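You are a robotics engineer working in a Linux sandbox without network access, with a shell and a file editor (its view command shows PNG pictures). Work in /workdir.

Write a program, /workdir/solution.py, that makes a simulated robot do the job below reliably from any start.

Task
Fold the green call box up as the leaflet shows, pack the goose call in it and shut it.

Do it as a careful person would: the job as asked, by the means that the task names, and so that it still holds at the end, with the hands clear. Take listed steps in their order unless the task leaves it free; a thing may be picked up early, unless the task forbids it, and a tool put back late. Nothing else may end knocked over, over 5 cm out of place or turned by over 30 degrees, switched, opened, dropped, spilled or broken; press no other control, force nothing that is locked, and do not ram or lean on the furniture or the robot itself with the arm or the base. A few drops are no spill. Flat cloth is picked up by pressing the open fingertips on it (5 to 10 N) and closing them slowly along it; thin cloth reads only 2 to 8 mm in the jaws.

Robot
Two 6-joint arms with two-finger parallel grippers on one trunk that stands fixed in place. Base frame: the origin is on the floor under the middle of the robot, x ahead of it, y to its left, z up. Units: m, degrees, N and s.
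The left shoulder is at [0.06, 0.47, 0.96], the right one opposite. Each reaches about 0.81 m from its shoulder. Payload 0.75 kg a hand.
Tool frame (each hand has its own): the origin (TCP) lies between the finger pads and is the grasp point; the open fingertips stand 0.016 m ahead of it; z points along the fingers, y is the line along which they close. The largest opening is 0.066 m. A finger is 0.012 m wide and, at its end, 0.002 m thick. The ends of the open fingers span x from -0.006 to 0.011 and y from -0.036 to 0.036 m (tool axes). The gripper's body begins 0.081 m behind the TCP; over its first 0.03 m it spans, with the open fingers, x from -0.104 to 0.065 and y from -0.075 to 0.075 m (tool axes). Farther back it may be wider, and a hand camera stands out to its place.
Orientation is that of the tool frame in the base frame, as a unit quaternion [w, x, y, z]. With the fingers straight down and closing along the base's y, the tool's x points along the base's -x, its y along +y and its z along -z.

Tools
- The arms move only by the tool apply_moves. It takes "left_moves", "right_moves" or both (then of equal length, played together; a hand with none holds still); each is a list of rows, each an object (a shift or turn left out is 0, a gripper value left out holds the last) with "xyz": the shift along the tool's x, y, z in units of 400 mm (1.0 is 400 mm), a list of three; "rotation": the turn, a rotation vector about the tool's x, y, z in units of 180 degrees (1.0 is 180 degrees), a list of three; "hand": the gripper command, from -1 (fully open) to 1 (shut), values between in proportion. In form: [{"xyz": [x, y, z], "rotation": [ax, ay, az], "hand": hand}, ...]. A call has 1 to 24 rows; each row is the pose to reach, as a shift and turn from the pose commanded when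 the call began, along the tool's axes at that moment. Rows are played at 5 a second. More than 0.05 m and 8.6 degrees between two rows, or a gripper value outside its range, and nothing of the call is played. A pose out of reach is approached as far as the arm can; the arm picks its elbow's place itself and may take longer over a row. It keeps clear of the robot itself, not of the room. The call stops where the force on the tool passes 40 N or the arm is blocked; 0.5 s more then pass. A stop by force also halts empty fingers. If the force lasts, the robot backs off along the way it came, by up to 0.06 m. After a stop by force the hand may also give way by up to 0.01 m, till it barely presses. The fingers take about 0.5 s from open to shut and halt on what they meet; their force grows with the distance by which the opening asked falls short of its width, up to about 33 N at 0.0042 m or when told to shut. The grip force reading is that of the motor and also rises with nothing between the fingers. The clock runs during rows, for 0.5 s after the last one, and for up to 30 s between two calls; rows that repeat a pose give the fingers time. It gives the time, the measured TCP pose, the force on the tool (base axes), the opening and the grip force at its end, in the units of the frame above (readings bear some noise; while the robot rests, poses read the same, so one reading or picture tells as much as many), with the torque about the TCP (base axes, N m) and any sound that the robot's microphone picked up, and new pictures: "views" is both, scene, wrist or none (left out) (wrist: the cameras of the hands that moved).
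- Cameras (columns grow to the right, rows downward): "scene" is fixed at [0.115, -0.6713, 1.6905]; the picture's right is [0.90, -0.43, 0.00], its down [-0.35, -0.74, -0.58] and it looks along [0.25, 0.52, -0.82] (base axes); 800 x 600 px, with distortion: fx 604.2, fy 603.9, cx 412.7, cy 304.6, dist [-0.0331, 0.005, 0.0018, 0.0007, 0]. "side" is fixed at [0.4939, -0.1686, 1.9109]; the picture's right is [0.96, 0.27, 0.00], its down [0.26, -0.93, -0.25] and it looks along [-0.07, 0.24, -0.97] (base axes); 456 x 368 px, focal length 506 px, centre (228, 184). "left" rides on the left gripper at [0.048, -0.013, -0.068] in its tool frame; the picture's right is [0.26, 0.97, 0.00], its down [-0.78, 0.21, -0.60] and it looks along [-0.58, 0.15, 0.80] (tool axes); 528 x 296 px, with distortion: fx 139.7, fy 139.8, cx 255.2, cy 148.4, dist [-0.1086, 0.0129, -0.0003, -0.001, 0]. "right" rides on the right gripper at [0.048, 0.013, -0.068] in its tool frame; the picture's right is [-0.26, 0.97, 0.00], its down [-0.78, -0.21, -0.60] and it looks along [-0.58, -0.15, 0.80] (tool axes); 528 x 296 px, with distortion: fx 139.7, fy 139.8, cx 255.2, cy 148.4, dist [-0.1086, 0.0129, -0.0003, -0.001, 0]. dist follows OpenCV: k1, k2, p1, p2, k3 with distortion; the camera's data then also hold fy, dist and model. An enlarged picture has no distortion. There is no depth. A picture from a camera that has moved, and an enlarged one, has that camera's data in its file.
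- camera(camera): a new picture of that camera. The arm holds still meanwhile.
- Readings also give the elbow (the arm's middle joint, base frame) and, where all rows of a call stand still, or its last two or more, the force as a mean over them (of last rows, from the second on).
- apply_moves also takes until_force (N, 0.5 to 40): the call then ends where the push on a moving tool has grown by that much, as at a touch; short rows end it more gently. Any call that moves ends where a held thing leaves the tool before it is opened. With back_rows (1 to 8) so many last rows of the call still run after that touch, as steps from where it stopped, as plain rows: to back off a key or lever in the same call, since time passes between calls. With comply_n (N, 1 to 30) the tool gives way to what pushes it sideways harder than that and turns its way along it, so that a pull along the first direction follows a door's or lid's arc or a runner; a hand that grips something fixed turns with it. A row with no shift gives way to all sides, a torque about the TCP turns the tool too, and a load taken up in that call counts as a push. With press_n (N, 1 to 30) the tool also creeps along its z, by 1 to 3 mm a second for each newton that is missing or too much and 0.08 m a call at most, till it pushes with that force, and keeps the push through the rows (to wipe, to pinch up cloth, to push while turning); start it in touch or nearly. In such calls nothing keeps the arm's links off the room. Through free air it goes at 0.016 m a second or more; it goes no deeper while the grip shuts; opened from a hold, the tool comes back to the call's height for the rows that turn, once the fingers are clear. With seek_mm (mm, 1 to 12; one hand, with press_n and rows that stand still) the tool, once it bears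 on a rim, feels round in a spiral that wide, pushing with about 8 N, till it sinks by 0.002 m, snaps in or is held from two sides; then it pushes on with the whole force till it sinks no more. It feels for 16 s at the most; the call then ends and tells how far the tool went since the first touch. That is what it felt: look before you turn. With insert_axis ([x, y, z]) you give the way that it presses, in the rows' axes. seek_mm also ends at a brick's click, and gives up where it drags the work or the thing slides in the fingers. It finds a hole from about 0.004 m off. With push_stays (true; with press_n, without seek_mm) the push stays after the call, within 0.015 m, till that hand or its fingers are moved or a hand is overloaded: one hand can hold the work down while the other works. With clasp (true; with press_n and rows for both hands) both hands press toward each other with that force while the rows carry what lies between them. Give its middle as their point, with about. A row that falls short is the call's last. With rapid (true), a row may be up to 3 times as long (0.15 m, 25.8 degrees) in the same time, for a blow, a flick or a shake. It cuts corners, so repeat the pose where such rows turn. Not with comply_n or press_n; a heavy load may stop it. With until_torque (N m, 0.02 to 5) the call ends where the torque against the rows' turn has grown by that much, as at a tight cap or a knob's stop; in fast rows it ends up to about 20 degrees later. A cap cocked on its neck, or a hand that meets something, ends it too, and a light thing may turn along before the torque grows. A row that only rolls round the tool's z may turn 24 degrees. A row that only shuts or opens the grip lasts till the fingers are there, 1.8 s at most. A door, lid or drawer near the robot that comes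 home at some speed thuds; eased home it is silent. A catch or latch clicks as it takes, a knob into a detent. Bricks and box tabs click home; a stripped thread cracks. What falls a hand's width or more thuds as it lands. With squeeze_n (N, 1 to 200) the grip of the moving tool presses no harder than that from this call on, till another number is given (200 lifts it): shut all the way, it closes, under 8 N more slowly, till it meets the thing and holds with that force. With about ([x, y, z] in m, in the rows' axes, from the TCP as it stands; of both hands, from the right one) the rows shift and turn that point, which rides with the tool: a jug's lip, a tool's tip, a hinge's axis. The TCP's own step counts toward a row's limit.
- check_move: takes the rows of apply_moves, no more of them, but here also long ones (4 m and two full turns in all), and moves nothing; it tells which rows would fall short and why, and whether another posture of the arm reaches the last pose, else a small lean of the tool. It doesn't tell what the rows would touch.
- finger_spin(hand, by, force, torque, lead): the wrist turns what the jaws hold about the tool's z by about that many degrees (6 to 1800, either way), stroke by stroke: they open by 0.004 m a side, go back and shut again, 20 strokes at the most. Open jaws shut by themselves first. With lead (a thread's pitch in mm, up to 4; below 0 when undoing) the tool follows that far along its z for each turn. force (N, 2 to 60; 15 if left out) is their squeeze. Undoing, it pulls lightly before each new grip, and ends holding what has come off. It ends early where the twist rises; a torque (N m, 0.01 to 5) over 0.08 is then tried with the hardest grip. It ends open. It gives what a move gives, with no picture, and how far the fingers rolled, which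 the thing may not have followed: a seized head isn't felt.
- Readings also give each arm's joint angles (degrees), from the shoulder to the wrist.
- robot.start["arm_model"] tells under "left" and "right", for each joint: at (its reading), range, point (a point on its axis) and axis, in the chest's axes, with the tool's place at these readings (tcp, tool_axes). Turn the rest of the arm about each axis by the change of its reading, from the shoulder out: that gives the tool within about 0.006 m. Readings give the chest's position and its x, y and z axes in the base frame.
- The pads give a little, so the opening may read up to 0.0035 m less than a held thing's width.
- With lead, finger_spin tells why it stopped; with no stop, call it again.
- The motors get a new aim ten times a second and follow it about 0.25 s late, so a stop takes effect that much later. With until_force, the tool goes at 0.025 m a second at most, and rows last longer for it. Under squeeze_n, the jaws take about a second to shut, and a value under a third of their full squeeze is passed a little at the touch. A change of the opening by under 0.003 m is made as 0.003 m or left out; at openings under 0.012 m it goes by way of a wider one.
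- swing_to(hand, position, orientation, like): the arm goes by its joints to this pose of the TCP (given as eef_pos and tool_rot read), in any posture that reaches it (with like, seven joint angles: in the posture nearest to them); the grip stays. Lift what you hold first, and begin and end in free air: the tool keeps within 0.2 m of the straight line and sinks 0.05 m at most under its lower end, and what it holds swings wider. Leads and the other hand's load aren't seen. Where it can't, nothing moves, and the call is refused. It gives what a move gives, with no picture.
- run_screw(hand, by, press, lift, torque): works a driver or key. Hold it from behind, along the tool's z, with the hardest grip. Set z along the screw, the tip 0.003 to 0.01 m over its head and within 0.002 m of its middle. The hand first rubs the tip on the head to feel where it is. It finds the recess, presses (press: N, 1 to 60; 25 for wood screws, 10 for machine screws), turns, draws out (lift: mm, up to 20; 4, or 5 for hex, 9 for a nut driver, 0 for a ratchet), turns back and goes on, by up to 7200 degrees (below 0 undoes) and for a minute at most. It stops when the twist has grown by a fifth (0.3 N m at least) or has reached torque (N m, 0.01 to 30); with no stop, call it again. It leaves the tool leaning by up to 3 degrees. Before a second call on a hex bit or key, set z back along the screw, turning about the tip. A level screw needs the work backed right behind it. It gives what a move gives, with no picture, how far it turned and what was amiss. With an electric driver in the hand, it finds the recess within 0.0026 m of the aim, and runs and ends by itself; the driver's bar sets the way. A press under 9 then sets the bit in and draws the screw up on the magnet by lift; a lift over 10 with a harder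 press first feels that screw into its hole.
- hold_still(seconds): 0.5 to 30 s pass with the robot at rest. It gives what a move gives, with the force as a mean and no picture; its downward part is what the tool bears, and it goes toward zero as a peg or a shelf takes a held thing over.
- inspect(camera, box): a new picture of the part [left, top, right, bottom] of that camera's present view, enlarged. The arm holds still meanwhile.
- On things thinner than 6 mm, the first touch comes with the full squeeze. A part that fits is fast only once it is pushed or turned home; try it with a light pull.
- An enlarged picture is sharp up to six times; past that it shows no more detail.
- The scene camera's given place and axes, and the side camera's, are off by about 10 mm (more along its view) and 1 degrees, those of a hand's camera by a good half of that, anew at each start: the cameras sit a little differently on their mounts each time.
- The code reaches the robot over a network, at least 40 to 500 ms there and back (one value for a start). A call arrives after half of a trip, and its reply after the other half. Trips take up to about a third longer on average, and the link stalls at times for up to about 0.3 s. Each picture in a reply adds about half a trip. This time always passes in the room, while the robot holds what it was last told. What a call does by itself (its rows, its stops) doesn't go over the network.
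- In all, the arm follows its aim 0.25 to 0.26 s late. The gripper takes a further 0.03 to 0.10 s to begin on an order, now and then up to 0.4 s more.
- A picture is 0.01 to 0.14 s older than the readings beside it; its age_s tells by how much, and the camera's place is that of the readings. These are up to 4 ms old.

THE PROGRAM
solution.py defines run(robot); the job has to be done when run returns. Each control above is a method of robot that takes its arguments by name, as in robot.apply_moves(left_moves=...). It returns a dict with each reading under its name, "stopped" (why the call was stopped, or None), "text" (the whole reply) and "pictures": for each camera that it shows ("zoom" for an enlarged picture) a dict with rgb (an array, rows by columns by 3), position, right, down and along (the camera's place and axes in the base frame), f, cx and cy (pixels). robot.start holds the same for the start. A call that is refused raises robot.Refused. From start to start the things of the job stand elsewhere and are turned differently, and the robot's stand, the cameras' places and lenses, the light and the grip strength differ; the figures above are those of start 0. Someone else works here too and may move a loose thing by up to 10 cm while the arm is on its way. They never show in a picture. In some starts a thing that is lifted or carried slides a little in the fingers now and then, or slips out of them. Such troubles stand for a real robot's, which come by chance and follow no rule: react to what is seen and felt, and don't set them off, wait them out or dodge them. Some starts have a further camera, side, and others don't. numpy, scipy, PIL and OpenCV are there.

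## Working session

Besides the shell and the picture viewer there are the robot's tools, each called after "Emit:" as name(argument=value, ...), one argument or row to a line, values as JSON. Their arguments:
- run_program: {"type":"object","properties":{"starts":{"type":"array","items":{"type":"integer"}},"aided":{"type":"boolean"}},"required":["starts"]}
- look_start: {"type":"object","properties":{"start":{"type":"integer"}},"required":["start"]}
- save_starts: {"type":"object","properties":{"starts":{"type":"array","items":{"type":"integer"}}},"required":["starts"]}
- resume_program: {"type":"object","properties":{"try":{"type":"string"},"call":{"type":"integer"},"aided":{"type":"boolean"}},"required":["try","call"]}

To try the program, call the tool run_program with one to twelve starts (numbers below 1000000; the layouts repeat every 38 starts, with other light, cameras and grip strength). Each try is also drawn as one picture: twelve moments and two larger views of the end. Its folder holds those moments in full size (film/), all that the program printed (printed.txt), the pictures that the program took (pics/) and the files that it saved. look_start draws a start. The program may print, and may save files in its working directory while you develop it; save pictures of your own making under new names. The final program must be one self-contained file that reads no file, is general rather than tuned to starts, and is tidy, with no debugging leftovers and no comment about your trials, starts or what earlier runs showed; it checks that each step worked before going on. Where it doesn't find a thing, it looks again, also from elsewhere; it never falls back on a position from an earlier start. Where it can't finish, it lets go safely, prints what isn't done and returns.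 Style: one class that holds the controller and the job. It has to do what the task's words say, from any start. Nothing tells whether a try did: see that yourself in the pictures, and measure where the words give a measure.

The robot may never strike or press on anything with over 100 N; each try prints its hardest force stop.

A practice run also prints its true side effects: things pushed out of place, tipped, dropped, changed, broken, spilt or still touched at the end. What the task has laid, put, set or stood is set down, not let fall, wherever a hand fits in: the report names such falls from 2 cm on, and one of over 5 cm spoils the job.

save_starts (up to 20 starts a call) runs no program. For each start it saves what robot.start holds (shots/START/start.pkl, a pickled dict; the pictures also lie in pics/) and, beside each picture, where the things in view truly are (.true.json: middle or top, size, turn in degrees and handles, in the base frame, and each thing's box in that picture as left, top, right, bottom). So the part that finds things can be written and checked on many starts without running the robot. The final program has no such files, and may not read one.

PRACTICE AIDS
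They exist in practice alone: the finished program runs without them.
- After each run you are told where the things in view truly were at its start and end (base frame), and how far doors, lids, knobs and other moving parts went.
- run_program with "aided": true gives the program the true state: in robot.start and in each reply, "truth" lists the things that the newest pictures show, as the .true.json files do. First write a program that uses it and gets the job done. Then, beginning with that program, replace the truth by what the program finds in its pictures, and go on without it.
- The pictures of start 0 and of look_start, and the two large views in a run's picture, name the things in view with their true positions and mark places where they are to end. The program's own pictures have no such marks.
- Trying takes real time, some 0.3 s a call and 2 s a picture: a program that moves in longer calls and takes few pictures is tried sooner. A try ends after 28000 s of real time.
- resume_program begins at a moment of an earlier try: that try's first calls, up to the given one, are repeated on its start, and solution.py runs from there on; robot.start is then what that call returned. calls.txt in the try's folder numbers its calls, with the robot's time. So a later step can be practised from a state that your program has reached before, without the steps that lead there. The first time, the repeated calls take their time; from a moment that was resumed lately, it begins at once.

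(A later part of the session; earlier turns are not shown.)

```bash
cd /workdir && ls && wc -l src/*.py dev/*.py && cat src/a_head.py src/b_card.py
```

```text
dev
out
pics
runs
shots
solution.py
src
start0
   155 src/a_head.py
   110 src/b_card.py
   230 src/b_eyes.py
   191 src/c_ctl.py
    80 src/d_look.py
   169 src/e_fold.py
   171 src/f_sides.py
   225 src/g_lid.py
    52 src/h_job.py
    20 dev/cal1.py
    33 dev/cal2.py
    39 dev/cal3.py
    37 dev/cal4.py
    17 dev/cal5.py
   136 dev/ctl.py
    35 dev/dbg.py
    12 dev/deck.py
    76 dev/dry.py
    17 dev/e1.py
    20 dev/e10.py
    26 dev/e2.py
    28 dev/e3.py
    21 dev/e4.py
    22 dev/e5.py
    19 dev/e6.py
    20 dev/e7.py
    11 dev/e8.py
    39 dev/e9.py
     4 dev/ed.py
    17 dev/fr1.py
    24 dev/geo.py
    60 dev/hook.py
    14 dev/jl.py
     8 dev/jq.py
    38 dev/kin.py
    15 dev/lay.py
    15 dev/lay2.py
    27 dev/lib.py
   114 dev/lib0.py
    22 dev/lk.py
    13 dev/mk.py
    18 dev/mont.py
    32 dev/p1.py
    35 dev/p2.py
    10 dev/pry.py
    21 dev/rect.py
    15 dev/rect2.py
    24 dev/s1.py
    46 dev/s2.py
    36 dev/s3.py
    22 dev/s4.py
    21 dev/s5.py
    21 dev/s6.py
    17 dev/s7.py
    43 dev/s8.py
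    39 dev/s9.py
    15 dev/sil.py
    35 dev/stiff.py
    17 dev/stiff2.py
    24 dev/t1.py
     9 dev/tab.py
    15 dev/tabmap.py
    12 dev/tile.py
    16 dev/top.py
    64 dev/vis0.py
  2989 total
"""Fold the green call box, pack the goose call in it and shut it.

Lengths are in mm, angles in degrees, forces in N. The box frame has its origin on the table under the middle of the
base, u toward the lid, v to the left and w up. Hand poses in it are written for the left hand and mirrored for the
right, so that a positive v always means the hand's own side.
"""
import re
from collections import namedtuple
from contextlib import suppress
from functools import partial

import cv2
import numpy as np
from scipy.ndimage import map_coordinates
from scipy.optimize import least_squares
from scipy.spatial.transform import Rotation

HANDS = ('left', 'right')
SIDE = {'left': 1, 'right': -1}
OTHER = {'left': 'right', 'right': 'left'}
OPEN = 66.0
FULL_GRIP = 200
TABLE = 740.0

# The arm: shoulder, links, joint limits and joint stiffness (N m per radian).
SHOULDER = {h: np.array([60.0, 470.0 * SIDE[h], 960.0]) for h in HANDS}
UPPER_ARM, FOREARM, WRIST = np.array([59.55, 0.0, 300.0]), 300.0, 199.7
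TOOL_AT_ZERO = np.array([[0, 0, 1.0], [0, 1, 0], [-1, 0, 0]])
LIMITS = np.array([[-175, -104, 2, -175, -105, -175], [175, 70, 178, 175, 126, 175]])
STIFFNESS = np.array([80.0, 210.0, 250.0, 70.0, 170.0, 50.0])
# How far a joint rests from its aim after moving up (first row) or down; shoulder and elbow per N m of weight.
TRAIL = np.array([[-0.1, 0.02, 0.02, -0.3, -0.4, -0.25], [0.12, 0.225, 0.3, 0.3, 0.1, 0.25]])
DOWN = np.diag([-1.0, 1.0, -1.0])

Pose = namedtuple('Pose', 'p R gap push')


class Trouble(Exception):
    """A step of the job could not be done."""


class Snag(Trouble):
    """A move was stopped for good."""


def cosd(a):
    return np.cos(np.radians(a))


def sind(a):
    return np.sin(np.radians(a))


def unit(v):
    return np.asarray(v, float) / np.linalg.norm(v)


def wrap(a, period=360):
    return (a + period / 2) % period - period / 2


def rx(a):
    return np.array([[1, 0, 0], [0, cosd(a), -sind(a)], [0, sind(a), cosd(a)]])


def ry(a):
    return np.array([[cosd(a), 0, sind(a)], [0, 1, 0], [-sind(a), 0, cosd(a)]])


def rz(a):
    return np.array([[cosd(a), -sind(a), 0], [sind(a), cosd(a), 0], [0, 0, 1]])


def turn_by(vector):
    return Rotation.from_rotvec(vector, degrees=True).as_matrix()


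def turn_of(R):
    return Rotation.from_matrix(R).as_rotvec(degrees=True)


def aim(roll=0, out=0, back=0):
    """A tool pointing down, rolled about the vertical, leant out to its own side and then back toward the lid."""
    return ry(back) @ rx(-out) @ rz(roll) @ DOWN


def aside(hand):
    """A pose clear of the work and of the cameras' view of it."""
    return Pose(np.array([340, 380 * SIDE[hand], 960.0]), DOWN, OPEN, np.zeros(3))


def blend(a, b, t):
    return Pose(a.p + t * (b.p - a.p), a.R @ turn_by(t * turn_of(a.R.T @ b.R)), a.gap + t * (b.gap - a.gap),
                a.push + t * (b.push - a.push))


def linkage(hand, q):
    """The TCP, the tool's axes, and a point on and the direction of every joint axis."""
    s, shoulder = -SIDE[hand], SHOULDER[hand]
    upper = rz(s * q[0]) @ ry(q[1])
    fore = upper @ ry(q[2] - 90)
    tool = fore @ rx(s * q[3]) @ ry(q[4])
    elbow = shoulder + upper @ UPPER_ARM
    wrist = elbow + FOREARM * fore[:, 0]
    points = np.array([shoulder, shoulder, elbow, wrist, wrist, wrist])
    axes = np.array([[0, 0, s], upper[:, 1], upper[:, 1], s * fore[:, 0], tool[:, 1], s * tool[:, 0]])
    return wrist + WRIST * tool[:, 0], tool @ rx(s * q[5]) @ TOOL_AT_ZERO, points, axes


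def forward(hand, q):
    return linkage(hand, q)[:2]


def jacobian(hand, q):
    """The TCP's shift per radian of each joint."""
    p, _, points, axes = linkage(hand, q)
    return np.cross(axes, p - points).T


def inverse(hand, p, R, near=None):
    """The joint angles that reach a pose with the elbow up, or None: nearest to `near`, else with the wrist down."""
    s, length = -SIDE[hand], np.linalg.norm(UPPER_ARM)
    wrist = p - WRIST * R[:, 2] - SHOULDER[hand]
    waist, out, far = np.degrees(np.arctan2(wrist[1], wrist[0])), np.hypot(*wrist[:2]), np.linalg.norm(wrist)
    if not 100 < far < length + FOREARM - 0.1:
        return None
    rise = np.degrees(np.arctan2(wrist[2], out) + np.arccos((length**2 + far**2 - FOREARM**2) / (2 * length * far)))
    shoulder = 90 - rise - np.degrees(np.arctan2(UPPER_ARM[0], UPPER_ARM[2]))
    dip = np.degrees(np.arctan2(length * sind(rise) - wrist[2], out - length * cosd(rise)))
    M = (rz(waist) @ ry(dip)).T @ R @ TOOL_AT_ZERO.T
    found = []
    for g in (1, -1):
        last = [s * np.arctan2(g * M[1, 0], -g * M[2, 0]), g * np.arccos(np.clip(M[0, 0], -1, 1)),
                s * np.arctan2(g * M[0, 1], g * M[0, 2])]
        found.append(np.r_[s * waist, shoulder, dip - shoulder + 90, np.degrees(last)])
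    if near is None:
        return found[0]
    return min((near + wrap(q - near) for q in found), key=lambda q: np.abs(q - near).sum())


def trail(hand, q, way):
    """How far the joints come to rest from their aim, given the way (+1, -1 or 0) each has last moved."""
    p, R, (shoulder, _, elbow, wrist, *_), _ = linkage(hand, q)
    out = unit(np.r_[(wrist - shoulder)[:2], 0])
    masses = [(0.8, shoulder + 0.7 * (elbow - shoulder)), (0.32, elbow + 0.35 * (wrist - elbow)),
              (0.41, elbow + 0.88 * (wrist - elbow)), (0.12, wrist + 50 * R[:, 2]), (0.85, p + R @ [-18, 0, -95])]
    load = np.ones(6)
    load[1] = 0.00981 * sum(m * (x - shoulder) @ out for m, x in masses)
    load[2] = 0.00981 * sum(m * (x - elbow) @ out for m, x in masses[1:])
    return load * (TRAIL[0] + TRAIL[1] + way * (TRAIL[0] - TRAIL[1])) / 2


def strain(hand, q, push):
    """How far the joints' aims must lead for the tool to push with a force."""
    return np.degrees(jacobian(hand, q).T @ push / 1000 / STIFFNESS)


def both_ways(half):
    return half + [(u, -v) for u, v in half[::-1]]


def blank():
    """The panels of the flat blank, parents first: parent, a point on the crease, the way it folds up from, outline."""
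    ear = [(54, 95), (110, 95), (108.5, 117), (95.5, 141.8), (54, 141.8)]
    flap = [(212.1, 82), (244, 82), (252.5, 80.3), (259.6, 75.6), (264.3, 68.5), (266, 60)]
    wing = [(114.5, 86.9), (116, 93), (120.5, 104), (128, 115), (141, 127), (156.5, 138.3), (187, 138.3), (204.5, 86.9)]
    panels = {'base': (None, None, None, both_ways([(-51.5, 98.3), (51.5, 98.3)])),
              'front': ('base', (-51.5, 0), (-1, 0), both_ways([(-102, 0), (-105, 7), (-112, 10), (-112, 95), (-51.5, 95)])),
              'back': ('base', (51.5, 0), (1, 0), both_ways([(51.5, 95), (112.6, 95)])),
              'lid': ('back', (112.6, 0), (1, 0), both_ways([(112.6, 86.9), (212.1, 86.9)])),
              'flap': ('lid', (212.1, 0), (1, 0), both_ways(flap))}
    for hand, s in SIDE.items():
        for name, parent, v, outline in (
                ('front ear', 'front', 95, [(-u, v) for u, v in ear]), ('back ear', 'back', 95, ear),
                ('outer', 'base', 98.3, [(-52.7, 98.3), (-52.7, 159.3), (52.7, 159.3), (52.7, 98.3)]),
                ('top', hand + ' outer', 159.3, [(-48.5, 159.3), (-48.3, 166.1), (48.3, 166.1), (48.5, 159.3)]),
                ('inner', hand + ' top', 166.1, [(-48.3, 166.1), (-45.6, 224.3), (-10, 224.3), (-9, 227.9), (9, 227.9),
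                                                 (10, 224.3), (45.6, 224.3), (48.3, 166.1)]),
                ('wing', 'lid', 86.9, wing)):
            panels[hand + ' ' + name] = (parent, (0, s * v), (0, s), [(u, s * v) for u, v in outline])
    return panels


def rim(outline):
    """Points 6 mm apart round an outline, the direction of the outline at each, and whether it is a corner."""
    points = []
    for a, b in zip(np.array(outline, float), np.roll(outline, -1, axis=0)):
        count = int(np.ceil(np.linalg.norm(b - a) / 6))
        points += [[*(a + (b - a) * k / count), 0, *unit(b - a), 0, k == 0] for k in range(count)]
    return np.array(points)


PANELS = blank()
RIMS = [rim(outline) for *_, outline in PANELS.values()]
RIM, OWNER = np.vstack(RIMS), np.repeat(np.arange(len(RIMS)), [len(r) for r in RIMS])
OUTLINE = RIM[:, :2]
# A state of the box: the place and turn of its base, and the angle of every crease.
FLAT = dict.fromkeys(['x', 'y', 'z', 'yaw', 'pitch', 'roll', *list(PANELS)[1:]], 0.0)
AFLOAT = dict(x=30, y=30, z=30, yaw=8, pitch=6, roll=6)  # how far the box may seem off to an uncalibrated camera
GAZES = ((0, 55, 0, 240), (-80, 50, 0, 220), (-60, 25, -25, 240), (0, 20, -30, 200), (60, 25, -20, 240), (80, 40, 10, 220),
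         (0, 30, 22, 260), (0, 15, 0, 150))


def placement(box):
    return np.array([box['x'], box['y'], box['z']]), rz(box['yaw']) @ ry(box['pitch']) @ rx(box['roll'])


def folded(box):
    """The rim points of all panels in a state: their places in the card's middle plane, directions and normals."""
    p, R = placement(box)
    frames = {'base': (p + 1.5 * R[:, 2], R)}
    for name, (parent, crease, way, _) in list(PANELS.items())[1:]:
        (p, R), crease = frames[parent], np.array([*crease, 0])
        turned = R @ (ry(-way[0] * box[name]) if way[0] else rx(way[1] * box[name]))
        frames[name] = (p + (R - turned) @ crease, turned)
    p, R = (np.array(part)[OWNER] for part in zip(*frames.values()))
    return p + np.einsum('nij,nj->ni', R, RIM[:, :3]), np.einsum('nij,nj->ni', R, RIM[:, 3:6]), R[:, :, 2]


PINS = [(u, s * v) for u, v in ((80, 115), (-80, 115), (20, 135), (15, 190), (170, 110), (175, 65), (238, 45),
                                (-85, 65), (80, 65)) for s in (1, -1)]
DECK = 250  # the fingertips keep this far ahead of the robot
FLAT_PLACE, WORK_PLACE = np.array([335, 50, TABLE]), np.array([385, 0, TABLE])
PARK = np.array([580, -265, TABLE + 16])  # where the call waits
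AJAR = -8  # the lid is held this far past upright while its wings and flap are folded
FRONT, BACK, WALL, LID, FLAP = -1, 1, 61.0, 99.5, 54.0


def moment(angle):
    """The moment (N mm) of a long crease that is bent this far for the first time."""
    return 480 * np.radians(min(angle, 14 + 0.43 * (angle - 14)))


def along(end, angle):
    """The direction up the front or back wall, and its inward normal, when it is folded by an angle."""
    return np.array([end * cosd(angle), 0, sind(angle)]), np.array([-end * sind(angle), 0, cosd(angle)])


def on_wall(end, radius, angle, v=0.0):
    """A place on the outer face of the front or back wall."""
    up, inward = along(end, angle)
    return [end * 51.5, v, 1.5] + radius * up - 1.5 * inward


def across(angle):
    """The direction along a panel of the side flap that has turned by an angle, and its inward normal."""
    return np.array([0, cosd(angle), sind(angle)]), np.array([0, -sind(angle), cosd(angle)])


def on_inner_wall(outer, inner, radius):
    """A place on the face of the inner wall that lay on the table, when the two walls have turned by these angles."""
    crease = [0, 98.3, 1.5] + WALL * across(outer)[0] + 6.8 * across((outer + inner) / 2)[0]
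    return crease + radius * across(inner)[0] - 1.5 * across(inner)[1]


def on_lid(lid, length, inside=0.0, v=0.0):
    """A place this far up the lid and inside its middle plane, when the lid is shut by an angle."""
    up, inward = along(BACK, 90 + lid)
    return [51.5, v, 1.5 + WALL] + length * up + inside * inward


def on_flap(lid, flap, radius):
    """A place on the outer face of the tuck flap."""
    up, inward = along(BACK, 90 + lid + flap)
    return on_lid(lid, LID) + radius * up - 1.5 * inward
```

```bash
cd /workdir && cat src/c_ctl.py src/d_look.py
```

```text
class BoxPacker:
    """The controller of both arms and the job."""

    def __init__(self, robot):
        self.robot = robot
        self.reply = robot.start
        self.offset = {h: np.zeros(6) for h in HANDS}
        self.way = {h: np.zeros(6) for h in HANDS}
        self.command = {h: self.reading(h) for h in HANDS}
        self.goal = {h: Pose(*self.reading(h), OPEN, np.zeros(3)) for h in HANDS}
        self.box = {**FLAT, 'x': 350, 'y': 60, 'z': TABLE}
        self.sounds = []
        self.calibrated = False
        self.mount = {}
        for camera, picture in robot.start['pictures'].items():
            view, (p, R) = view_of(picture), self.reading(camera) if camera in HANDS else (np.zeros(3), np.eye(3))
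            self.mount[camera] = R.T @ (view.p - p), R.T @ view.R

    @property
    def origin(self):
        return np.array([self.box['x'], self.box['y'], TABLE])

    @property
    def yaw(self):
        return self.box['yaw']

    def expect(self, place, yaw):
        self.box.update(x=place[0], y=place[1], yaw=yaw)

    def in_box_frame(self, point):
        return rz(self.yaw).T @ (point - self.origin)

    # ---------------------------------------------------------------- the arms

    def call(self, name, **arguments):
        reply = getattr(self.robot, name)(**arguments)
        if 'left_eef_pos' in reply:
            self.reply = reply
        return reply

    def reading(self, hand):
        w, *xyz = self.reply[hand + '_tool_rot']
        return 1000 * np.array(self.reply[hand + '_eef_pos']), Rotation.from_quat(xyz + [w]).as_matrix()

    def joints(self, hand):
        """The six joint readings, refined by the finer reading of the TCP."""
        q = np.delete(np.array(self.reply[hand + '_joint angles'], float), 2)
        J = np.radians(jacobian(hand, q))
        return q + J.T @ np.linalg.solve(J @ J.T + 2 * np.eye(3), self.reading(hand)[0] - forward(hand, q)[0])

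    def pose(self, hand):
        """Where the tool truly is, as far as the calibration tells."""
        return Pose(*forward(hand, self.joints(hand) + self.offset[hand]), self.goal[hand].gap, np.zeros(3))

    def gap(self, hand):
        return 1000 * self.reply[hand + '_finger_gap']

    def bears(self, hand):
        """Whether something holds the pushing hand back: with nothing there, the soft arm goes on past its goal."""
        return (self.pose(hand).p - self.goal[hand].p) @ unit(self.goal[hand].push) < 12

    def move(self, step=45, turn=8, firm=False, **arguments):
        """Lead one hand or both through lists of poses, in rows of at most `step` and `turn`."""
        routes = {h: arguments.pop(h) for h in HANDS if h in arguments}
        paths = {h: [self.goal[h]] for h in routes}
        for i in range(max(map(len, routes.values()))):
            legs = {h: (paths[h][-1], route[min(i, len(route) - 1)]) for h, route in routes.items()}
            size = max(max(np.linalg.norm(b.p - a.p) / step, np.linalg.norm(turn_of(a.R.T @ b.R)) / turn)
                       for a, b in legs.values())
            count = max(1, int(np.ceil(size - 1e-6)))
            for h, (a, b) in legs.items():
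                paths[h] += [blend(a, b, (k + 1) / count) for k in range(count)]
        self.play({h: self.aims(h, path, firm) for h, path in paths.items()}, **arguments)

    def aims(self, hand, path, firm=False):
        """For each pose after the first, the pose to command so that the soft joints get there.

        With `firm` the push is a least value: the friction of shoulder and elbow is taken to work against it.
        """
        q, way, held, rows = self.joints(hand), self.way[hand], None, []
        for pose in path:
            q = inverse(hand, pose.p, pose.R, q + self.offset[hand])
            if q is None:
                raise Trouble('the %s arm cannot reach its work' % hand)
            q = q - self.offset[hand]
            lead = strain(hand, q, pose.push)
            target = q + lead
            if held is None:
                held = target
                continue
            moved = np.abs(target - held) > 0.06
            way, held = np.where(moved, np.sign(target - held), way), np.where(moved, target, held)
            if firm:
                way[1:3] = np.where(np.abs(lead) > 0.1, np.sign(lead), way)[1:3]
            rows.append((Pose(*forward(hand, target - trail(hand, q, way)), pose.gap, pose.push), pose, way))
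        return rows

    def play(self, rows, again='.', **options):
        """Send rows of (command, goal, way), split to the size and number that a call takes.

        The readings hold friction and jolts, so a first stop whose reason matches `again` does not end the move.
        """
        steps = {h: [] for h in rows}
        last = {h: Pose(*self.command[h], self.goal[h].gap, np.zeros(3)) for h in rows}
        for row in zip(*rows.values()):
            size = max(max(np.linalg.norm(r[0].p - last[h].p) / 49.5,
                           np.linalg.norm(turn_of(last[h].R.T @ r[0].R)) / 8.55) for h, r in zip(rows, row))
            count = max(1, int(np.ceil(size)))
            for h, r in zip(rows, row):
                steps[h] += [(blend(last[h], r[0], (k + 1) / count), r[1], r[2]) for k in range(count)]
                last[h] = r[0]
        for first in range(0, max(map(len, steps.values())), 24):
            moves = {}
            for h in steps:
                part, (p, R) = steps[h][first:first + 24], self.command[h]
                moves[h + '_moves'] = [dict(xyz=(R.T @ (c.p - p) / 400).tolist(),
                                            rotation=(turn_of(R.T @ c.R) / 180).tolist(),
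                                            hand=float(np.clip(1 - 2 * c.gap / OPEN, -1, 1))) for c, _, _ in part]
                self.command[h], self.goal[h], self.way[h] = part[-1][0][:2], part[-1][1], part[-1][2]
            reply = self.call('apply_moves', **moves, **options)
            self.sounds.append(reply.get('heard') or '')
            if reply['stopped']:
                holding = {h: [goal] * 2 for h, goal in self.goal.items() if h not in rows and goal.push.any()}
                for h in HANDS:
                    self.take_over(h)
                if holding and again:
                    self.move(step=10, again=None, **holding)
                row = again and re.search(r'row (\d+).*' + again, reply['stopped'])
                if not row:
                    raise Snag(reply['stopped'])
                return self.move(step=12, again=None, **options, **{
                    h: [goal for _, goal, _ in steps[h][first + int(row[1]) - 1:]] for h in steps})
            if 'out of reach' in reply['text']:
                for h in steps:
                    self.take_over(h)
                return

    def steer(self, hand, poses, step=8):
        """Go from pose to pose, learning on the way the sideways force that the soft waist joint has to make up for."""
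        extra = np.zeros(3)
        for pose in poses:
            self.move(step=step, **{hand: [pose._replace(push=pose.push + extra)]})
            lever = jacobian(hand, self.joints(hand))[:, 0]
            lag = lever @ (pose.p - self.pose(hand).p) / (lever @ lever)
            extra += 900 * STIFFNESS[0] * lag * lever / (lever @ lever)
            extra *= min(1, 8 / np.linalg.norm(extra))

    def travel(self, **poses):
        """Take hands through free air by their joints, to the posture with the wrist bent downward."""
        ends = {h: inverse(h, pose.p, pose.R) for h, pose in poses.items()}
        if any(q is None for q in ends.values()):
            raise Trouble('an arm cannot reach its work')
        starts = {h: self.joints(h) + self.offset[h] for h in poses}
        count = 1
        while True:
            paths = {h: [Pose(*forward(h, starts[h] + k / count * (ends[h] - starts[h])), pose.gap, np.zeros(3))
                         for k in range(count + 1)] for h, pose in poses.items()}
            size = max(max(np.linalg.norm(b.p - a.p) / 47, np.linalg.norm(turn_of(a.R.T @ b.R)) / 8.3,
                           np.abs(ends[h] - starts[h]).max() / count / 12)
                       for h, path in paths.items() for a, b in zip(path, path[1:]))
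            if size <= 1:
                return self.play({h: self.aims(h, path) for h, path in paths.items()})
            count = max(count + 1, int(count * size))

    def take_over(self, hand):
        """Command the pose that keeps the hand where it is: rows count from the commanded pose, which a stop hides."""
        q, self.goal[hand], self.way[hand] = self.joints(hand), self.pose(hand), np.zeros(6)
        p, R = self.command[hand] = forward(hand, q - trail(hand, q, 0))
        self.call('swing_to', hand=hand, position=(p / 1000).tolist(),
                  orientation=np.roll(Rotation.from_matrix(R).as_quat(), 1).tolist())

    def wait(self, seconds):
        self.call('hold_still', seconds=seconds)

    def tip(self, hand, point, R, gap=0.0, finger=0, push=(0, 0, 0), depth=0.0):
        """The pose that puts a fingertip (+1 or -1 along the tool's y, 0 between them) at a point of the box frame.

        With `depth` the place that far up the fingers goes there instead.
        """
        mirror = np.diag([1.0, SIDE[hand], 1.0])
        axes = rz(self.yaw) @ mirror
        tcp = np.asarray(point, float) - R @ [2.5, finger * gap / 2, 16 - depth]
        return Pose(self.origin + axes @ tcp, axes @ R @ mirror, float(gap), axes @ np.asarray(push, float))

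    def shifted(self, hand, by, gap=None):
        """The hand's goal, moved in the box frame and with no push."""
        goal = self.goal[hand]
        by = rz(self.yaw) @ np.multiply(by, [1, SIDE[hand], 1])
        return Pose(goal.p + by, goal.R, goal.gap if gap is None else gap, np.zeros(3))

    # ---------------------------------------------------------------- the cameras

    def view(self, camera):
        """A new picture, placed where the calibration says that the camera is."""
        view = view_of(self.call('camera', camera=camera)['pictures'][camera])
        p, R = mounted(camera, self.mount[camera], self.joints(camera) + self.offset[camera] if camera in HANDS else None)
        return view._replace(p=p, R=R)

    def gaze(self, hand, target, roll=0, out=35, back=0, distance=220):
        """The pose in which a hand, and so its camera, points at a place on the table."""
        mirror = np.diag([1.0, SIDE[hand], 1.0])
        R = mirror @ aim(roll, out, back) @ mirror
        return Pose(np.r_[target[:2], TABLE] - distance * R[:, 2], R, OPEN, np.zeros(3))

    def find_blank(self):
        """Search the whole table for the flat blank."""
        for out, back, distance in ((30, -10, 330), (45, -20, 350), (20, 0, 330)):
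            self.travel(**{h: self.gaze(h, (370, 50 + 110 * SIDE[h]), 0, out, back, distance) for h in HANDS})
            views = [self.view(camera) for camera in self.mount]
            for first in views:
                box = search([first], {**FLAT, 'x': 350, 'y': 60, 'z': TABLE}, 260, 180)
                fits = [fit([view], search([view], box, 70, 8), AFLOAT) for view in views]
                seen = [state for state, agreed, _ in fits if agreed > 0.8]
                if len(seen) >= 2:
                    return {**box, **{name: np.median([state[name] for state in seen]) for name in 'xy'}}
        raise Trouble('the flat blank is not to be seen')

    def calibrate(self):
        """Learn the joints' offsets and the cameras' places from many views of the flat blank."""
        def shoot(camera):
            view = self.view(camera)
            seen, agreed, _ = fit([view], search([view], box, 60, 8), AFLOAT)
            if agreed > 0.8:
                shots.append((camera, self.joints(camera) if camera in HANDS else None, view, edges(view, seen, 2)))

        for hand in HANDS:
            self.take_over(hand)
        box, shots = self.find_blank(), []
        middle = placement(box)[0] + rz(box['yaw']) @ [60, 0, 0]
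        for hand in HANDS:
            target = np.clip(middle[0], 340, 400), SIDE[hand] * np.clip(SIDE[hand] * middle[1], -40, 150)
            self.travel(**{OTHER[hand]: aside(OTHER[hand])})
            for gaze in GAZES:
                self.travel(**{hand: self.gaze(hand, target, *gaze)})
                shoot(hand)
        self.travel(right=aside('right'))
        for camera in self.mount.keys() - HANDS:
            shoot(camera)
        views = {h: [view for camera, _, view, _ in shots if camera == h] for h in HANDS}
        if min(map(len, views.values())) < 4:
            return
        self.mount.update({h: on_fingers(views[h], self.mount[h]) for h in HANDS})
        box, offset, mount, spread = adjust(box, shots, self.offset, self.mount)
        self.calibrated = spread < 2
        if self.calibrated:
            self.box, self.offset, self.mount = box, offset, mount
            self.goal = {h: self.pose(h) for h in HANDS}

    def survey(self, out, back, distance):
        """Pictures from all cameras, with both hands held off to the sides and aimed at the box."""
        points = folded(self.box)[0]
        middle = (points.min(axis=0) + points.max(axis=0)) / 2
        target = np.clip(middle[:2], (330, -60), (430, 160))
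        self.travel(**{h: self.gaze(h, target + (0, 25 * SIDE[h]), 0, out, back, distance) for h in HANDS})
        return [self.view(camera) for camera in self.mount]

    def look(self, **unsure):
        """Find the box again, and the angles of its creases: those named may be so far from what is expected."""
        loose = {'x': 12, 'y': 12, 'yaw': 5, **{name: unsure.get(name.replace(' ', '_'), 4) for name in list(PANELS)[1:]}}
        for stand in ((45, -5, 300), (55, -20, 320), (38, 8, 340)):
            views = self.survey(*stand)
            for span, turn in ((30, 12), (130, 40)):
                box = settle(views, search(views, self.box, span, turn), {n: a for n, a in loose.items() if a > 4})
                box, agreed, self.sure = fit(views, box, {name: min(a, 20) for name, a in loose.items()})
                self.agreed = agreed
                if agreed > 0.7:
                    self.box = box
                    return
        raise Trouble('the box is not to be seen in a shape that is known')
```

```bash
cd /workdir && cat src/e_fold.py src/f_sides.py
```

```text
    # ---------------------------------------------------------------- turning the flat blank

    def pin(self, hand, origin, yaw, place, height, push=(0, 0, 0)):
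        """The shut fingertips over a place of the blank, when that lies at this origin and yaw."""
        p = origin + rz(yaw) @ [*place, height]
        R = ry(np.clip((340 - p[0]) / 10, -15, 10)) @ rx(-18 * SIDE[hand]) @ DOWN
        return Pose(p - R @ [2.5, 0, 16], R, 0.0, np.asarray(push, float))

    def drag(self, origin, yaw):
        """Slide the blank toward an origin and yaw under one fingertip of each hand, as far as one stroke goes."""
        def extent(angle):
            return (OUTLINE @ rz(angle)[0, :2]).max()

        limit = max(560, self.origin[0] + extent(self.yaw) - 20)
        path = [(self.origin, self.yaw)]
        for t in np.linspace(0, 1, 21)[1:]:
            o, a = self.origin + t * (origin - self.origin), self.yaw + t * (yaw - self.yaw)
            path.append((np.r_[max(min(o[0], limit - extent(a)), min(path[-1][0][0] + 15, 270)), o[1:]], a))

        def strokes(hand, place):
            for i, (o, a) in enumerate(path):
                pose = self.pin(hand, o, a, place, 3)
                wrist = pose.p - WRIST * pose.R[:, 2] - SHOULDER[hand]
                if pose.p[0] < DECK or not 250 < np.linalg.norm(wrist) < 575:
                    return i
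            return len(path)

        def merit(pair):
            count = min(reach[h][place] for h, place in zip(HANDS, pair))
            apart = [rz(a)[:2, :2] @ np.subtract(*pair) for _, a in path[:count]]
            count = next((i for i, d in enumerate(apart) if d[1] < 60 or np.hypot(*d) < 220), count)
            return count, np.hypot(*np.subtract(*pair))

        reach = {h: {place: strokes(h, place) for place in PINS} for h in HANDS}
        pair = max(((a, b) for a in PINS for b in PINS), key=merit)
        path, places = path[:merit(pair)[0]], dict(zip(HANDS, pair))
        if len(path) < 2:
            raise Trouble('the blank lies where the hands cannot turn it')
        self.travel(**{h: self.pin(h, *path[0], places[h], 70) for h in HANDS})
        self.move(**{h: [self.pin(h, *path[0], places[h], 12)] for h in HANDS})
        routes = {}
        for h in HANDS:
            track = [self.pin(h, *stage, places[h], 3, (0, 0, -8)) for stage in path]
            routes[h] = [blend(self.goal[h], track[0], 0.7), track[0], track[0]]
            for a, b in zip(track, track[1:]):
                routes[h].append(b._replace(push=b.push + 3.5 * unit(b.p - a.p + 1e-9)))
            routes[h] += [track[-1], self.pin(h, *path[-1], places[h], 15), self.pin(h, *path[-1], places[h], 80)]
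        self.move(step=25, **routes)
        self.expect(*path[-1])

    def lay_blank(self):
        """Bring the blank to where both hands can work on it, with its lid to the left."""
        for _ in range(8):
            if abs(wrap(self.yaw - 95)) < 6 and np.linalg.norm(self.origin - FLAT_PLACE) < 25:
                return
            self.drag(FLAT_PLACE, 95)
            self.look()
        raise Trouble('the blank does not follow the fingers')

    # ---------------------------------------------------------------- the front and back walls

    def blade(self, end, point, gap, lean=45, push=(0, 0, 0)):
        """The lower fingertip of the hand that works at this end of the box, leaning away from it."""
        return self.tip('left' if end == BACK else 'right', point, aim(-90 * end, 0, lean * end), gap, 1, push)

    def hold_base(self, end, height=6, force=0):
        """Both fingertips of the hand that works at this end, spread over the base."""
        lean = 3 if end == FRONT and self.box['front'] > 45 else 35
        return self.tip('left' if end == BACK else 'right', (15 * end, -22 * end, height), aim(0, 0, lean * end), 60,
                        push=(0, 0, -force))

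    def pry(self, end, length, v, top, force, clear):
        """Raise the edge at one end of the flat blank by friction alone, until a crease takes a set.

        The fingertip is too blunt to slide under, and it jams on the table. So it is set down beside the edge, and
        the soft waist joint swings it against the edge while it is slowly eased off the table.
        """
        hand, other = ('left', 'right') if end == BACK else ('right', 'left')
        at = self.blade(end, on_wall(end, length, 0, v) + [0, 0, 0.4], 36, 15)
        lever, inward = np.cross([0, 0, 1], at.p - SHOULDER[hand]), rz(self.yaw) @ [-end, 0, 0]

        def swung(short, up, push=0, down=0):
            R = rz(-np.degrees(short / (lever @ inward)))
            return Pose(SHOULDER[hand] + R @ (at.p - SHOULDER[hand]) + [0, 0, up], R @ at.R, at.gap,
                        push * unit(lever * (lever @ inward)) - [0, 0, down])

        def raised(angle):
            up, normal = along(end, angle)
            place = on_wall(end, length - angle * (length - WALL) / 800, angle, v) + 0.4 * normal
            push, lift = force - angle * (length - WALL) / 1300, min(20 * angle, 290 + 2.4 * angle) / length
            return self.blade(end, place, 36, 15 - angle * (length - WALL) / 510, lift * normal - push * up)

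        self.travel(**{hand: swung(15, 60), other: self.hold_base(-end, 60)})
        self.move(step=20, **{hand: [swung(clear, 7)], other: [self.hold_base(-end, 15)]})
        self.move(step=2, **{hand: [swung(clear, 0, 0, 3)], other: [self.hold_base(-end, force=min(force, 14))]})
        heights = [3, 4, 5.5, 7, *np.linspace(9, length * np.radians(top), 16)]
        first, *rest = [raised(np.degrees(height / length)) for height in heights]
        route = [blend(swung(clear, 0, 2, 3), swung(0, 0, 3, 3), t) for t in (0.3, 0.6)]
        self.move(step=12, **{hand: route + [blend(swung(0, 0, 3, 3), first, t) for t in np.linspace(0, 1, 20)]})
        self.move(step=12, firm=True, **{hand: rest})
        self.move(step=12, **{hand: [raised(top / 2)._replace(push=np.zeros(3)), swung(22, length * sind(top / 2))]})
        self.move(**{hand: [swung(30, 90)], other: [self.hold_base(-end, 12), self.hold_base(-end, 90)]})

    def loosen(self):
        """Give the front wall and the lid enough of a set for a finger to get under them."""
        for clear in (5, 7, 4, 9) * 3 + (0,):
            self.lay_blank()
            points = folded(self.box)[0]
            front, flap = (points[OWNER == list(PANELS).index(name), 2].max() - TABLE < 12 for name in ('front', 'flap'))
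            if not (front or flap):
                return
            if clear and front:
                self.pry(FRONT, WALL - 0.5, 32, 38, 20, clear)
            elif clear:
                self.pry(BACK, WALL + LID + FLAP, 0, 35, 12, clear)
            self.look(front=25, back=6, lid=12, flap=6)
        raise Trouble('no fingertip gets under the blank')

    def bend(self, end, angle, radius, gap=0, lean=50, v=22, share=1.0):
        return self.blade(end, on_wall(end, radius, angle, -end * v), gap, lean,
                          along(end, angle)[1] * share * moment(angle) / radius)

    def fold_front(self):
        """Get under the front wall and overbend it. The finger stays on it, which holds the box down."""
        self.travel(right=self.blade(FRONT, (-135, 22, 70), 50, 50), left=self.hold_base(BACK, 70))
        self.move(step=20, right=[self.blade(FRONT, (-125, 22, 14), 50, 50)], left=[self.hold_base(BACK, 15)])
        self.move(step=4, right=[self.blade(FRONT, (u, 22, 5), 50, 50) for u in (-118, -102)],
                  left=[self.hold_base(BACK, force=10)])
        self.move(step=10, right=[self.blade(FRONT, on_wall(FRONT, WALL, a, 22) + [9, 0, -7.5], 55 - a / 3, 55 - a / 3,
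                                             along(FRONT, a)[1] * moment(a) / WALL) for a in (23, 31)])
        for angles in ((40, 50, 60), (70, 80, 90), (100, 110, 120), (128, 134, 140)):
            self.move(right=[self.bend(FRONT, a, 44, 25, min(40 + a / 10, 52)) for a in angles])
        if not self.bears('right'):
            raise Snag('the finger missed the front wall')
        self.move(right=[self.bend(FRONT, 140, 44, 0, 52)], left=[self.hold_base(BACK, 12), self.shifted('left', (60, 0, 90))])

    def fold_back(self):
        """Raise the lid out of the way, reach under it to the back wall and overbend that."""
        def lid(a):
            up, inward = along(BACK, 1.66 * a)
            return self.blade(BACK, on_wall(BACK, WALL, a) + 92 * up, OPEN, 45, inward * moment(a) / 150)

        self.travel(left=self.blade(BACK, (285, 0, 70), OPEN))
        self.move(step=15, left=[self.blade(BACK, (285, 0, 14), OPEN)])
        self.move(step=6, left=[self.blade(BACK, (u, 0, 5), OPEN) for u in (278, 252)])
        self.move(step=15, left=[self.blade(BACK, (238, 0, 60), OPEN), lid(25)])
        self.move(step=15, left=[lid(a) for a in range(32, 65, 8)])
        self.move(step=25, left=[lid(a) for a in (52, 40, 30)] + [
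            self.blade(BACK, (235, 0, 150), OPEN), self.blade(BACK, (240, -22, 100), 0, 50), self.blade(BACK, (235, -22, 25), 0, 50)])
        self.move(step=15, left=[self.blade(BACK, (110, -22, 25), 0, 50)])
        self.move(left=[self.bend(BACK, a, 53) for a in (*range(50, 125, 10), 128, 135, 141, 146)])

    def fold_walls(self):
        self.look()
        self.loosen()
        self.fold_front()
        self.fold_back()
        self.wait(30)
        easing = [(a, max(0, a - 90) / 60) for a in range(135, 60, -10)]
        self.move(left=[self.bend(BACK, a, 53, share=share) for a, share in easing],
                  right=[self.bend(FRONT, a, 44, 0, 52, share=share) for a, share in easing])
        self.move(left=[self.shifted('left', (60, 0, 20))], right=[self.shifted('right', (-40, 0, 40))])
        self.box.update({'front': 88, 'back': 83, 'lid': -10})
        self.box.update({h + ear: a for h in HANDS for ear, a in ((' front ear', -13), (' back ear', -6))})

    def walls_stand(self):
        self.look(front=80, back=80, lid=20, flap=10)
        return self.box['front'] > 72 and self.box['back'] > 68

    # ---------------------------------------------------------------- the ears and the side walls

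    def pinch(self, height, gap, v=30):
        """The right hand astride the front wall."""
        return self.tip('right', (-51.5, v, height), aim(90), gap)

    def turn_box(self):
        """Take the box by its front wall and slide it round, so that each hand faces one of its sides."""
        self.travel(right=self.pinch(100, 44))
        self.move(step=15, right=[self.pinch(28, 44), self.pinch(28, 0), self.pinch(28, 0)])
        (first, start), route = (self.origin, self.yaw), []
        for t in np.linspace(0, 1, 17)[1:]:
            self.expect(first + t**2 * (WORK_PLACE - first), (1 - t) * start)
            route.append(self.pinch(28, 0))
        self.move(right=route)
        self.move(step=15, right=[self.pinch(28, 0), self.pinch(28, 30), self.pinch(100, 30)])

    def box_placed(self):
        self.look()
        return np.linalg.norm(self.origin - WORK_PLACE) < 20 and abs(wrap(self.yaw)) < 6

    def press_base(self, hand, v=15):
        """Hold the box down with the shut fingertips on its base."""
        def stick(height, force=0):
            return self.tip(hand, (-5, v, height), aim(180, 5, -5), push=(0, 0, -force))

        self.travel(**{hand: stick(110)})
        self.move(step=25, **{hand: [stick(14)]})
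        self.move(step=4, **{hand: [stick(3, 12)]})

    def fold_ear(self, hand, end):
        def stick(angle, share=1.0, clear=0):
            up, inward = np.array([-end * sind(angle), cosd(angle), 0]), np.array([-end * cosd(angle), -sind(angle), 0])
            R = rz(end * 14 * max(0, angle - 60) / 95) @ aim(-90, 52)
            return self.tip(hand, [end * 53, 95, 15] + 32 * up - (3.5 + clear) * inward, R,
                            push=inward * share * 0.28 * moment(max(angle, 0)) / 32)

        start = stick(-25, clear=26)
        self.move(**{hand: [start._replace(p=start.p + rz(self.yaw) @ [0, 45 * SIDE[hand], 10]), start]})
        for angles in ((0, 20, 40, 60), (80, 100, 120), (135, 147, 156)):
            self.move(step=8, **{hand: [stick(a) for a in angles]})
        self.wait(10)
        self.move(step=8, **{hand: [stick(a, max(0, a - 90) / 70) for a in (140, 120, 100, 80)]})
        self.move(**{hand: [self.shifted(hand, (0, 75, 12))]})

    def fold_ears(self, hand):
        self.travel(**{hand: self.tip(hand, (70, 190, 80), aim(-90, 52))})
        self.press_base(OTHER[hand])
        for end in (BACK, FRONT):
            self.fold_ear(hand, end)
        self.box.update({'front': 72, 'back': 69, hand + ' front ear': 103, hand + ' back ear': 96})
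        self.move(**{hand: [self.shifted(hand, (0, 0, 90))], OTHER[hand]: [self.shifted(OTHER[hand], (0, 0, 110))]})

    def ears_in(self, hand):
        self.look(front=15, back=15, **{hand + '_front_ear': 100, hand + '_back_ear': 100})
        return min(self.box[hand + ' front ear'], self.box[hand + ' back ear']) > 75

    def laid_across(self, hand, u, v, w, force=0, lean=62):
        """The shut fingers laid across the top of a side wall."""
        return self.tip(hand, (u, v, w), aim(0, lean), push=(0, 0, -force))

    def grip_front(self, hand, height, gap, force=0, tilt=0):
        """A hand astride the front wall, out of the other hand's way; `tilt` raises the box's far side."""
        edge = np.array([0, 98.3, 0])
        return self.tip(hand, edge + rx(-tilt) @ ([-51.5, 40, height] - edge), aim(90, 22 + tilt), gap, push=(0, 0, -force))

    def hold_front(self, hand, origin, yaw):
        """Take the box by its front wall, slide it to a place and hold it down there."""
        self.travel(**{hand: self.grip_front(hand, 100, 50), OTHER[hand]: aside(OTHER[hand])})
        self.move(step=15, **{hand: [self.grip_front(hand, 33, gap) for gap in (50, 0, 0)]})
        self.expect(origin, yaw)
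        self.move(step=10, turn=3, **{hand: [self.grip_front(hand, 35, 0), self.grip_front(hand, 33, 0, 10)]})

    def let_go(self, hand):
        self.move(step=15, **{hand: [self.grip_front(hand, w, gap) for w, gap in ((33, 0), (33, 30), (100, 30))]})

    def raise_back(self):
        """The back wall sags outward, which lifts its ears into the side's way: press it upright by its right ear."""
        on_ear = partial(self.laid_across, 'right')
        self.let_go('right')
        self.travel(right=on_ear(-10, 125, 110))
        self.move(right=[on_ear(24, 76, 72)])
        self.move(step=4, right=[on_ear(20, 76, 59, 4), on_ear(9, 76, 49, 6)])

    def ease_back(self, by):
        """Let the back wall lean out again by a few degrees: fully upright, it gets under the top of the side."""
        goal = self.goal['right']
        self.move(step=2, right=[goal._replace(p=self.pose('right').p + rz(self.yaw) @ [0.85 * by, 0, 0.6 * by])])

    def roll_side(self, hand):
        """Raise the outer wall and roll the inner wall over the ears: one finger backs the one, one leads the other."""
        other = OTHER[hand]

        def finger(point, lean, gap=0, push=(0, 0, 0), which=-1):
            return self.tip(hand, np.add(point, (3, 0, 0)), rx(-lean) @ aim(back=np.clip(lean, 0, 30) / 3 - 25), gap, which, push)

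        def lead(*stages):
            self.move(step=12, **{hand: [finger(on_inner_wall(outer, inner, radius), lean, gap, 2 * across(inner)[1])
                                         for outer, inner, radius, lean, gap in stages]})

        def backing(outer, clear=3):
            up, inward = across(outer)
            return finger([0, 98.3, 1.5] + 42 * up - clear * inward, 56, OPEN, which=1)

        if self.box[hand + ' outer'] < 25:
            self.travel(**{hand: finger((0, 265, 70), 47)})
            self.move(step=15, turn=3, **{other: [self.grip_front(other, 33, 0, 2, 13)], hand: [finger((0, 255, 18), 47)]})
            self.move(step=15, **{hand: [finger((0, 205, 18), 47)]})
            self.move(turn=3, **{other: [self.grip_front(other, 33, 0), self.grip_front(other, 33, 0, 10)]})
            lead((22, 30, 38, 50, 0), (35, 48, 38, 50, 0), (52, 75, 38, 50, 30), (65, 98, 38, 52, 62))
            lead((78, 118, 39, 54, 63), (90, 135, 40, 54, 63), (90, 165, 42, 35, 57))
        else:
            self.travel(**{hand: finger((0, 200, 50), 56, OPEN, which=1)})
            self.move(step=12, **{hand: [backing(70, 25), backing(70), backing(86)]})
            lead((90, 165, 42, 35, 57))
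        if hand == 'left':
            self.raise_back()
        lead((90, 185, 42, 22, 52), (90, 200, 42, 11, 47))
        lead((90, 225, 42, 0, 37), (90, 245, 42, -7, 26))
        self.box.update({'front': 89, 'back': 87, hand + ' top': 94, hand + ' inner': 86,
                         **{hand + name: 90 for name in (' outer', ' front ear', ' back ear')}})

    def seat_tab(self, hand):
        """Pinch the rolled side shut, then slide down it with a light grip till the tab clicks into its slot.

        The tab drags over the base on its way, so the hand leans out while it closes: that lifts the inner wall.
        """
        def astride(height, gap=0, lean=0, force=0):
            return self.tip(hand, (4, 92, height), rx(-lean) @ aim(back=-25), gap, push=(0, 0, -force))

        for ease in (5, 2, 2):
            if hand == 'left':
                self.ease_back(ease)
            gaps = np.linspace(self.gap(hand), 8, 6)[1:]
            closing = [astride(28 + k / 2, gap, 2.5 * k - 5) for k, gap in enumerate(gaps)]
            self.move(squeeze_n=FULL_GRIP, **{hand: closing + [astride(30, 0, 4), astride(30, 0, 2)]})
            if self.gap(hand) < 11:
                self.move(squeeze_n=10, **{hand: [astride(29)] * 3})
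                self.move(step=2, firm=True, **{hand: [astride(27, 0, -1, 9), astride(16, 0, -3, 9)]})
                if 'click' in self.sounds:
                    break
            gap = self.gap(hand) + 5
            self.move(**{hand: [self.shifted(hand, (0, 0, 0), gap)] * 2 + [astride(27, gap, -7)]})
        self.move(step=15, squeeze_n=FULL_GRIP, **{hand: [astride(18, 30)] * 2 + [astride(100, 30)]})

    def press_side(self, hand):
        """Press on top of the rolled side, so that its tab is fully home."""
        self.move(**{hand: [self.laid_across(hand, -5, 82, 110), self.laid_across(hand, -5, 82, 74)]})
        for force in (8, 14):
            self.move(step=3, **{hand: [self.laid_across(hand, -5, 82, 65, force)] * 2})
            if 'click' in self.sounds:
                break
        self.move(step=20, **{hand: [self.laid_across(hand, -5, 82, 80), self.laid_across(hand, -5, 110, 110)]})

    def lock_side(self, hand):
        if self.box[hand + ' outer'] < 78:
            self.sounds.clear()
            self.hold_front(OTHER[hand], (400, 0), -11 * SIDE[hand])
            self.roll_side(hand)
            if hand == 'right':
                self.let_go('left')
            self.seat_tab(hand)
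            if hand == 'left':
                self.move(right=[self.laid_across('right', 14, 76, 70), self.laid_across('right', -10, 125, 110)])
        self.press_side(hand)

    def side_locked(self, hand):
        clicked = 'click' in self.sounds
        self.look(front=15, back=15, **{hand + name: 70 for name in ('_outer', '_top', '_inner')[:1 if clicked else 3]})
        return clicked and self.box[hand + ' outer'] > 78
```

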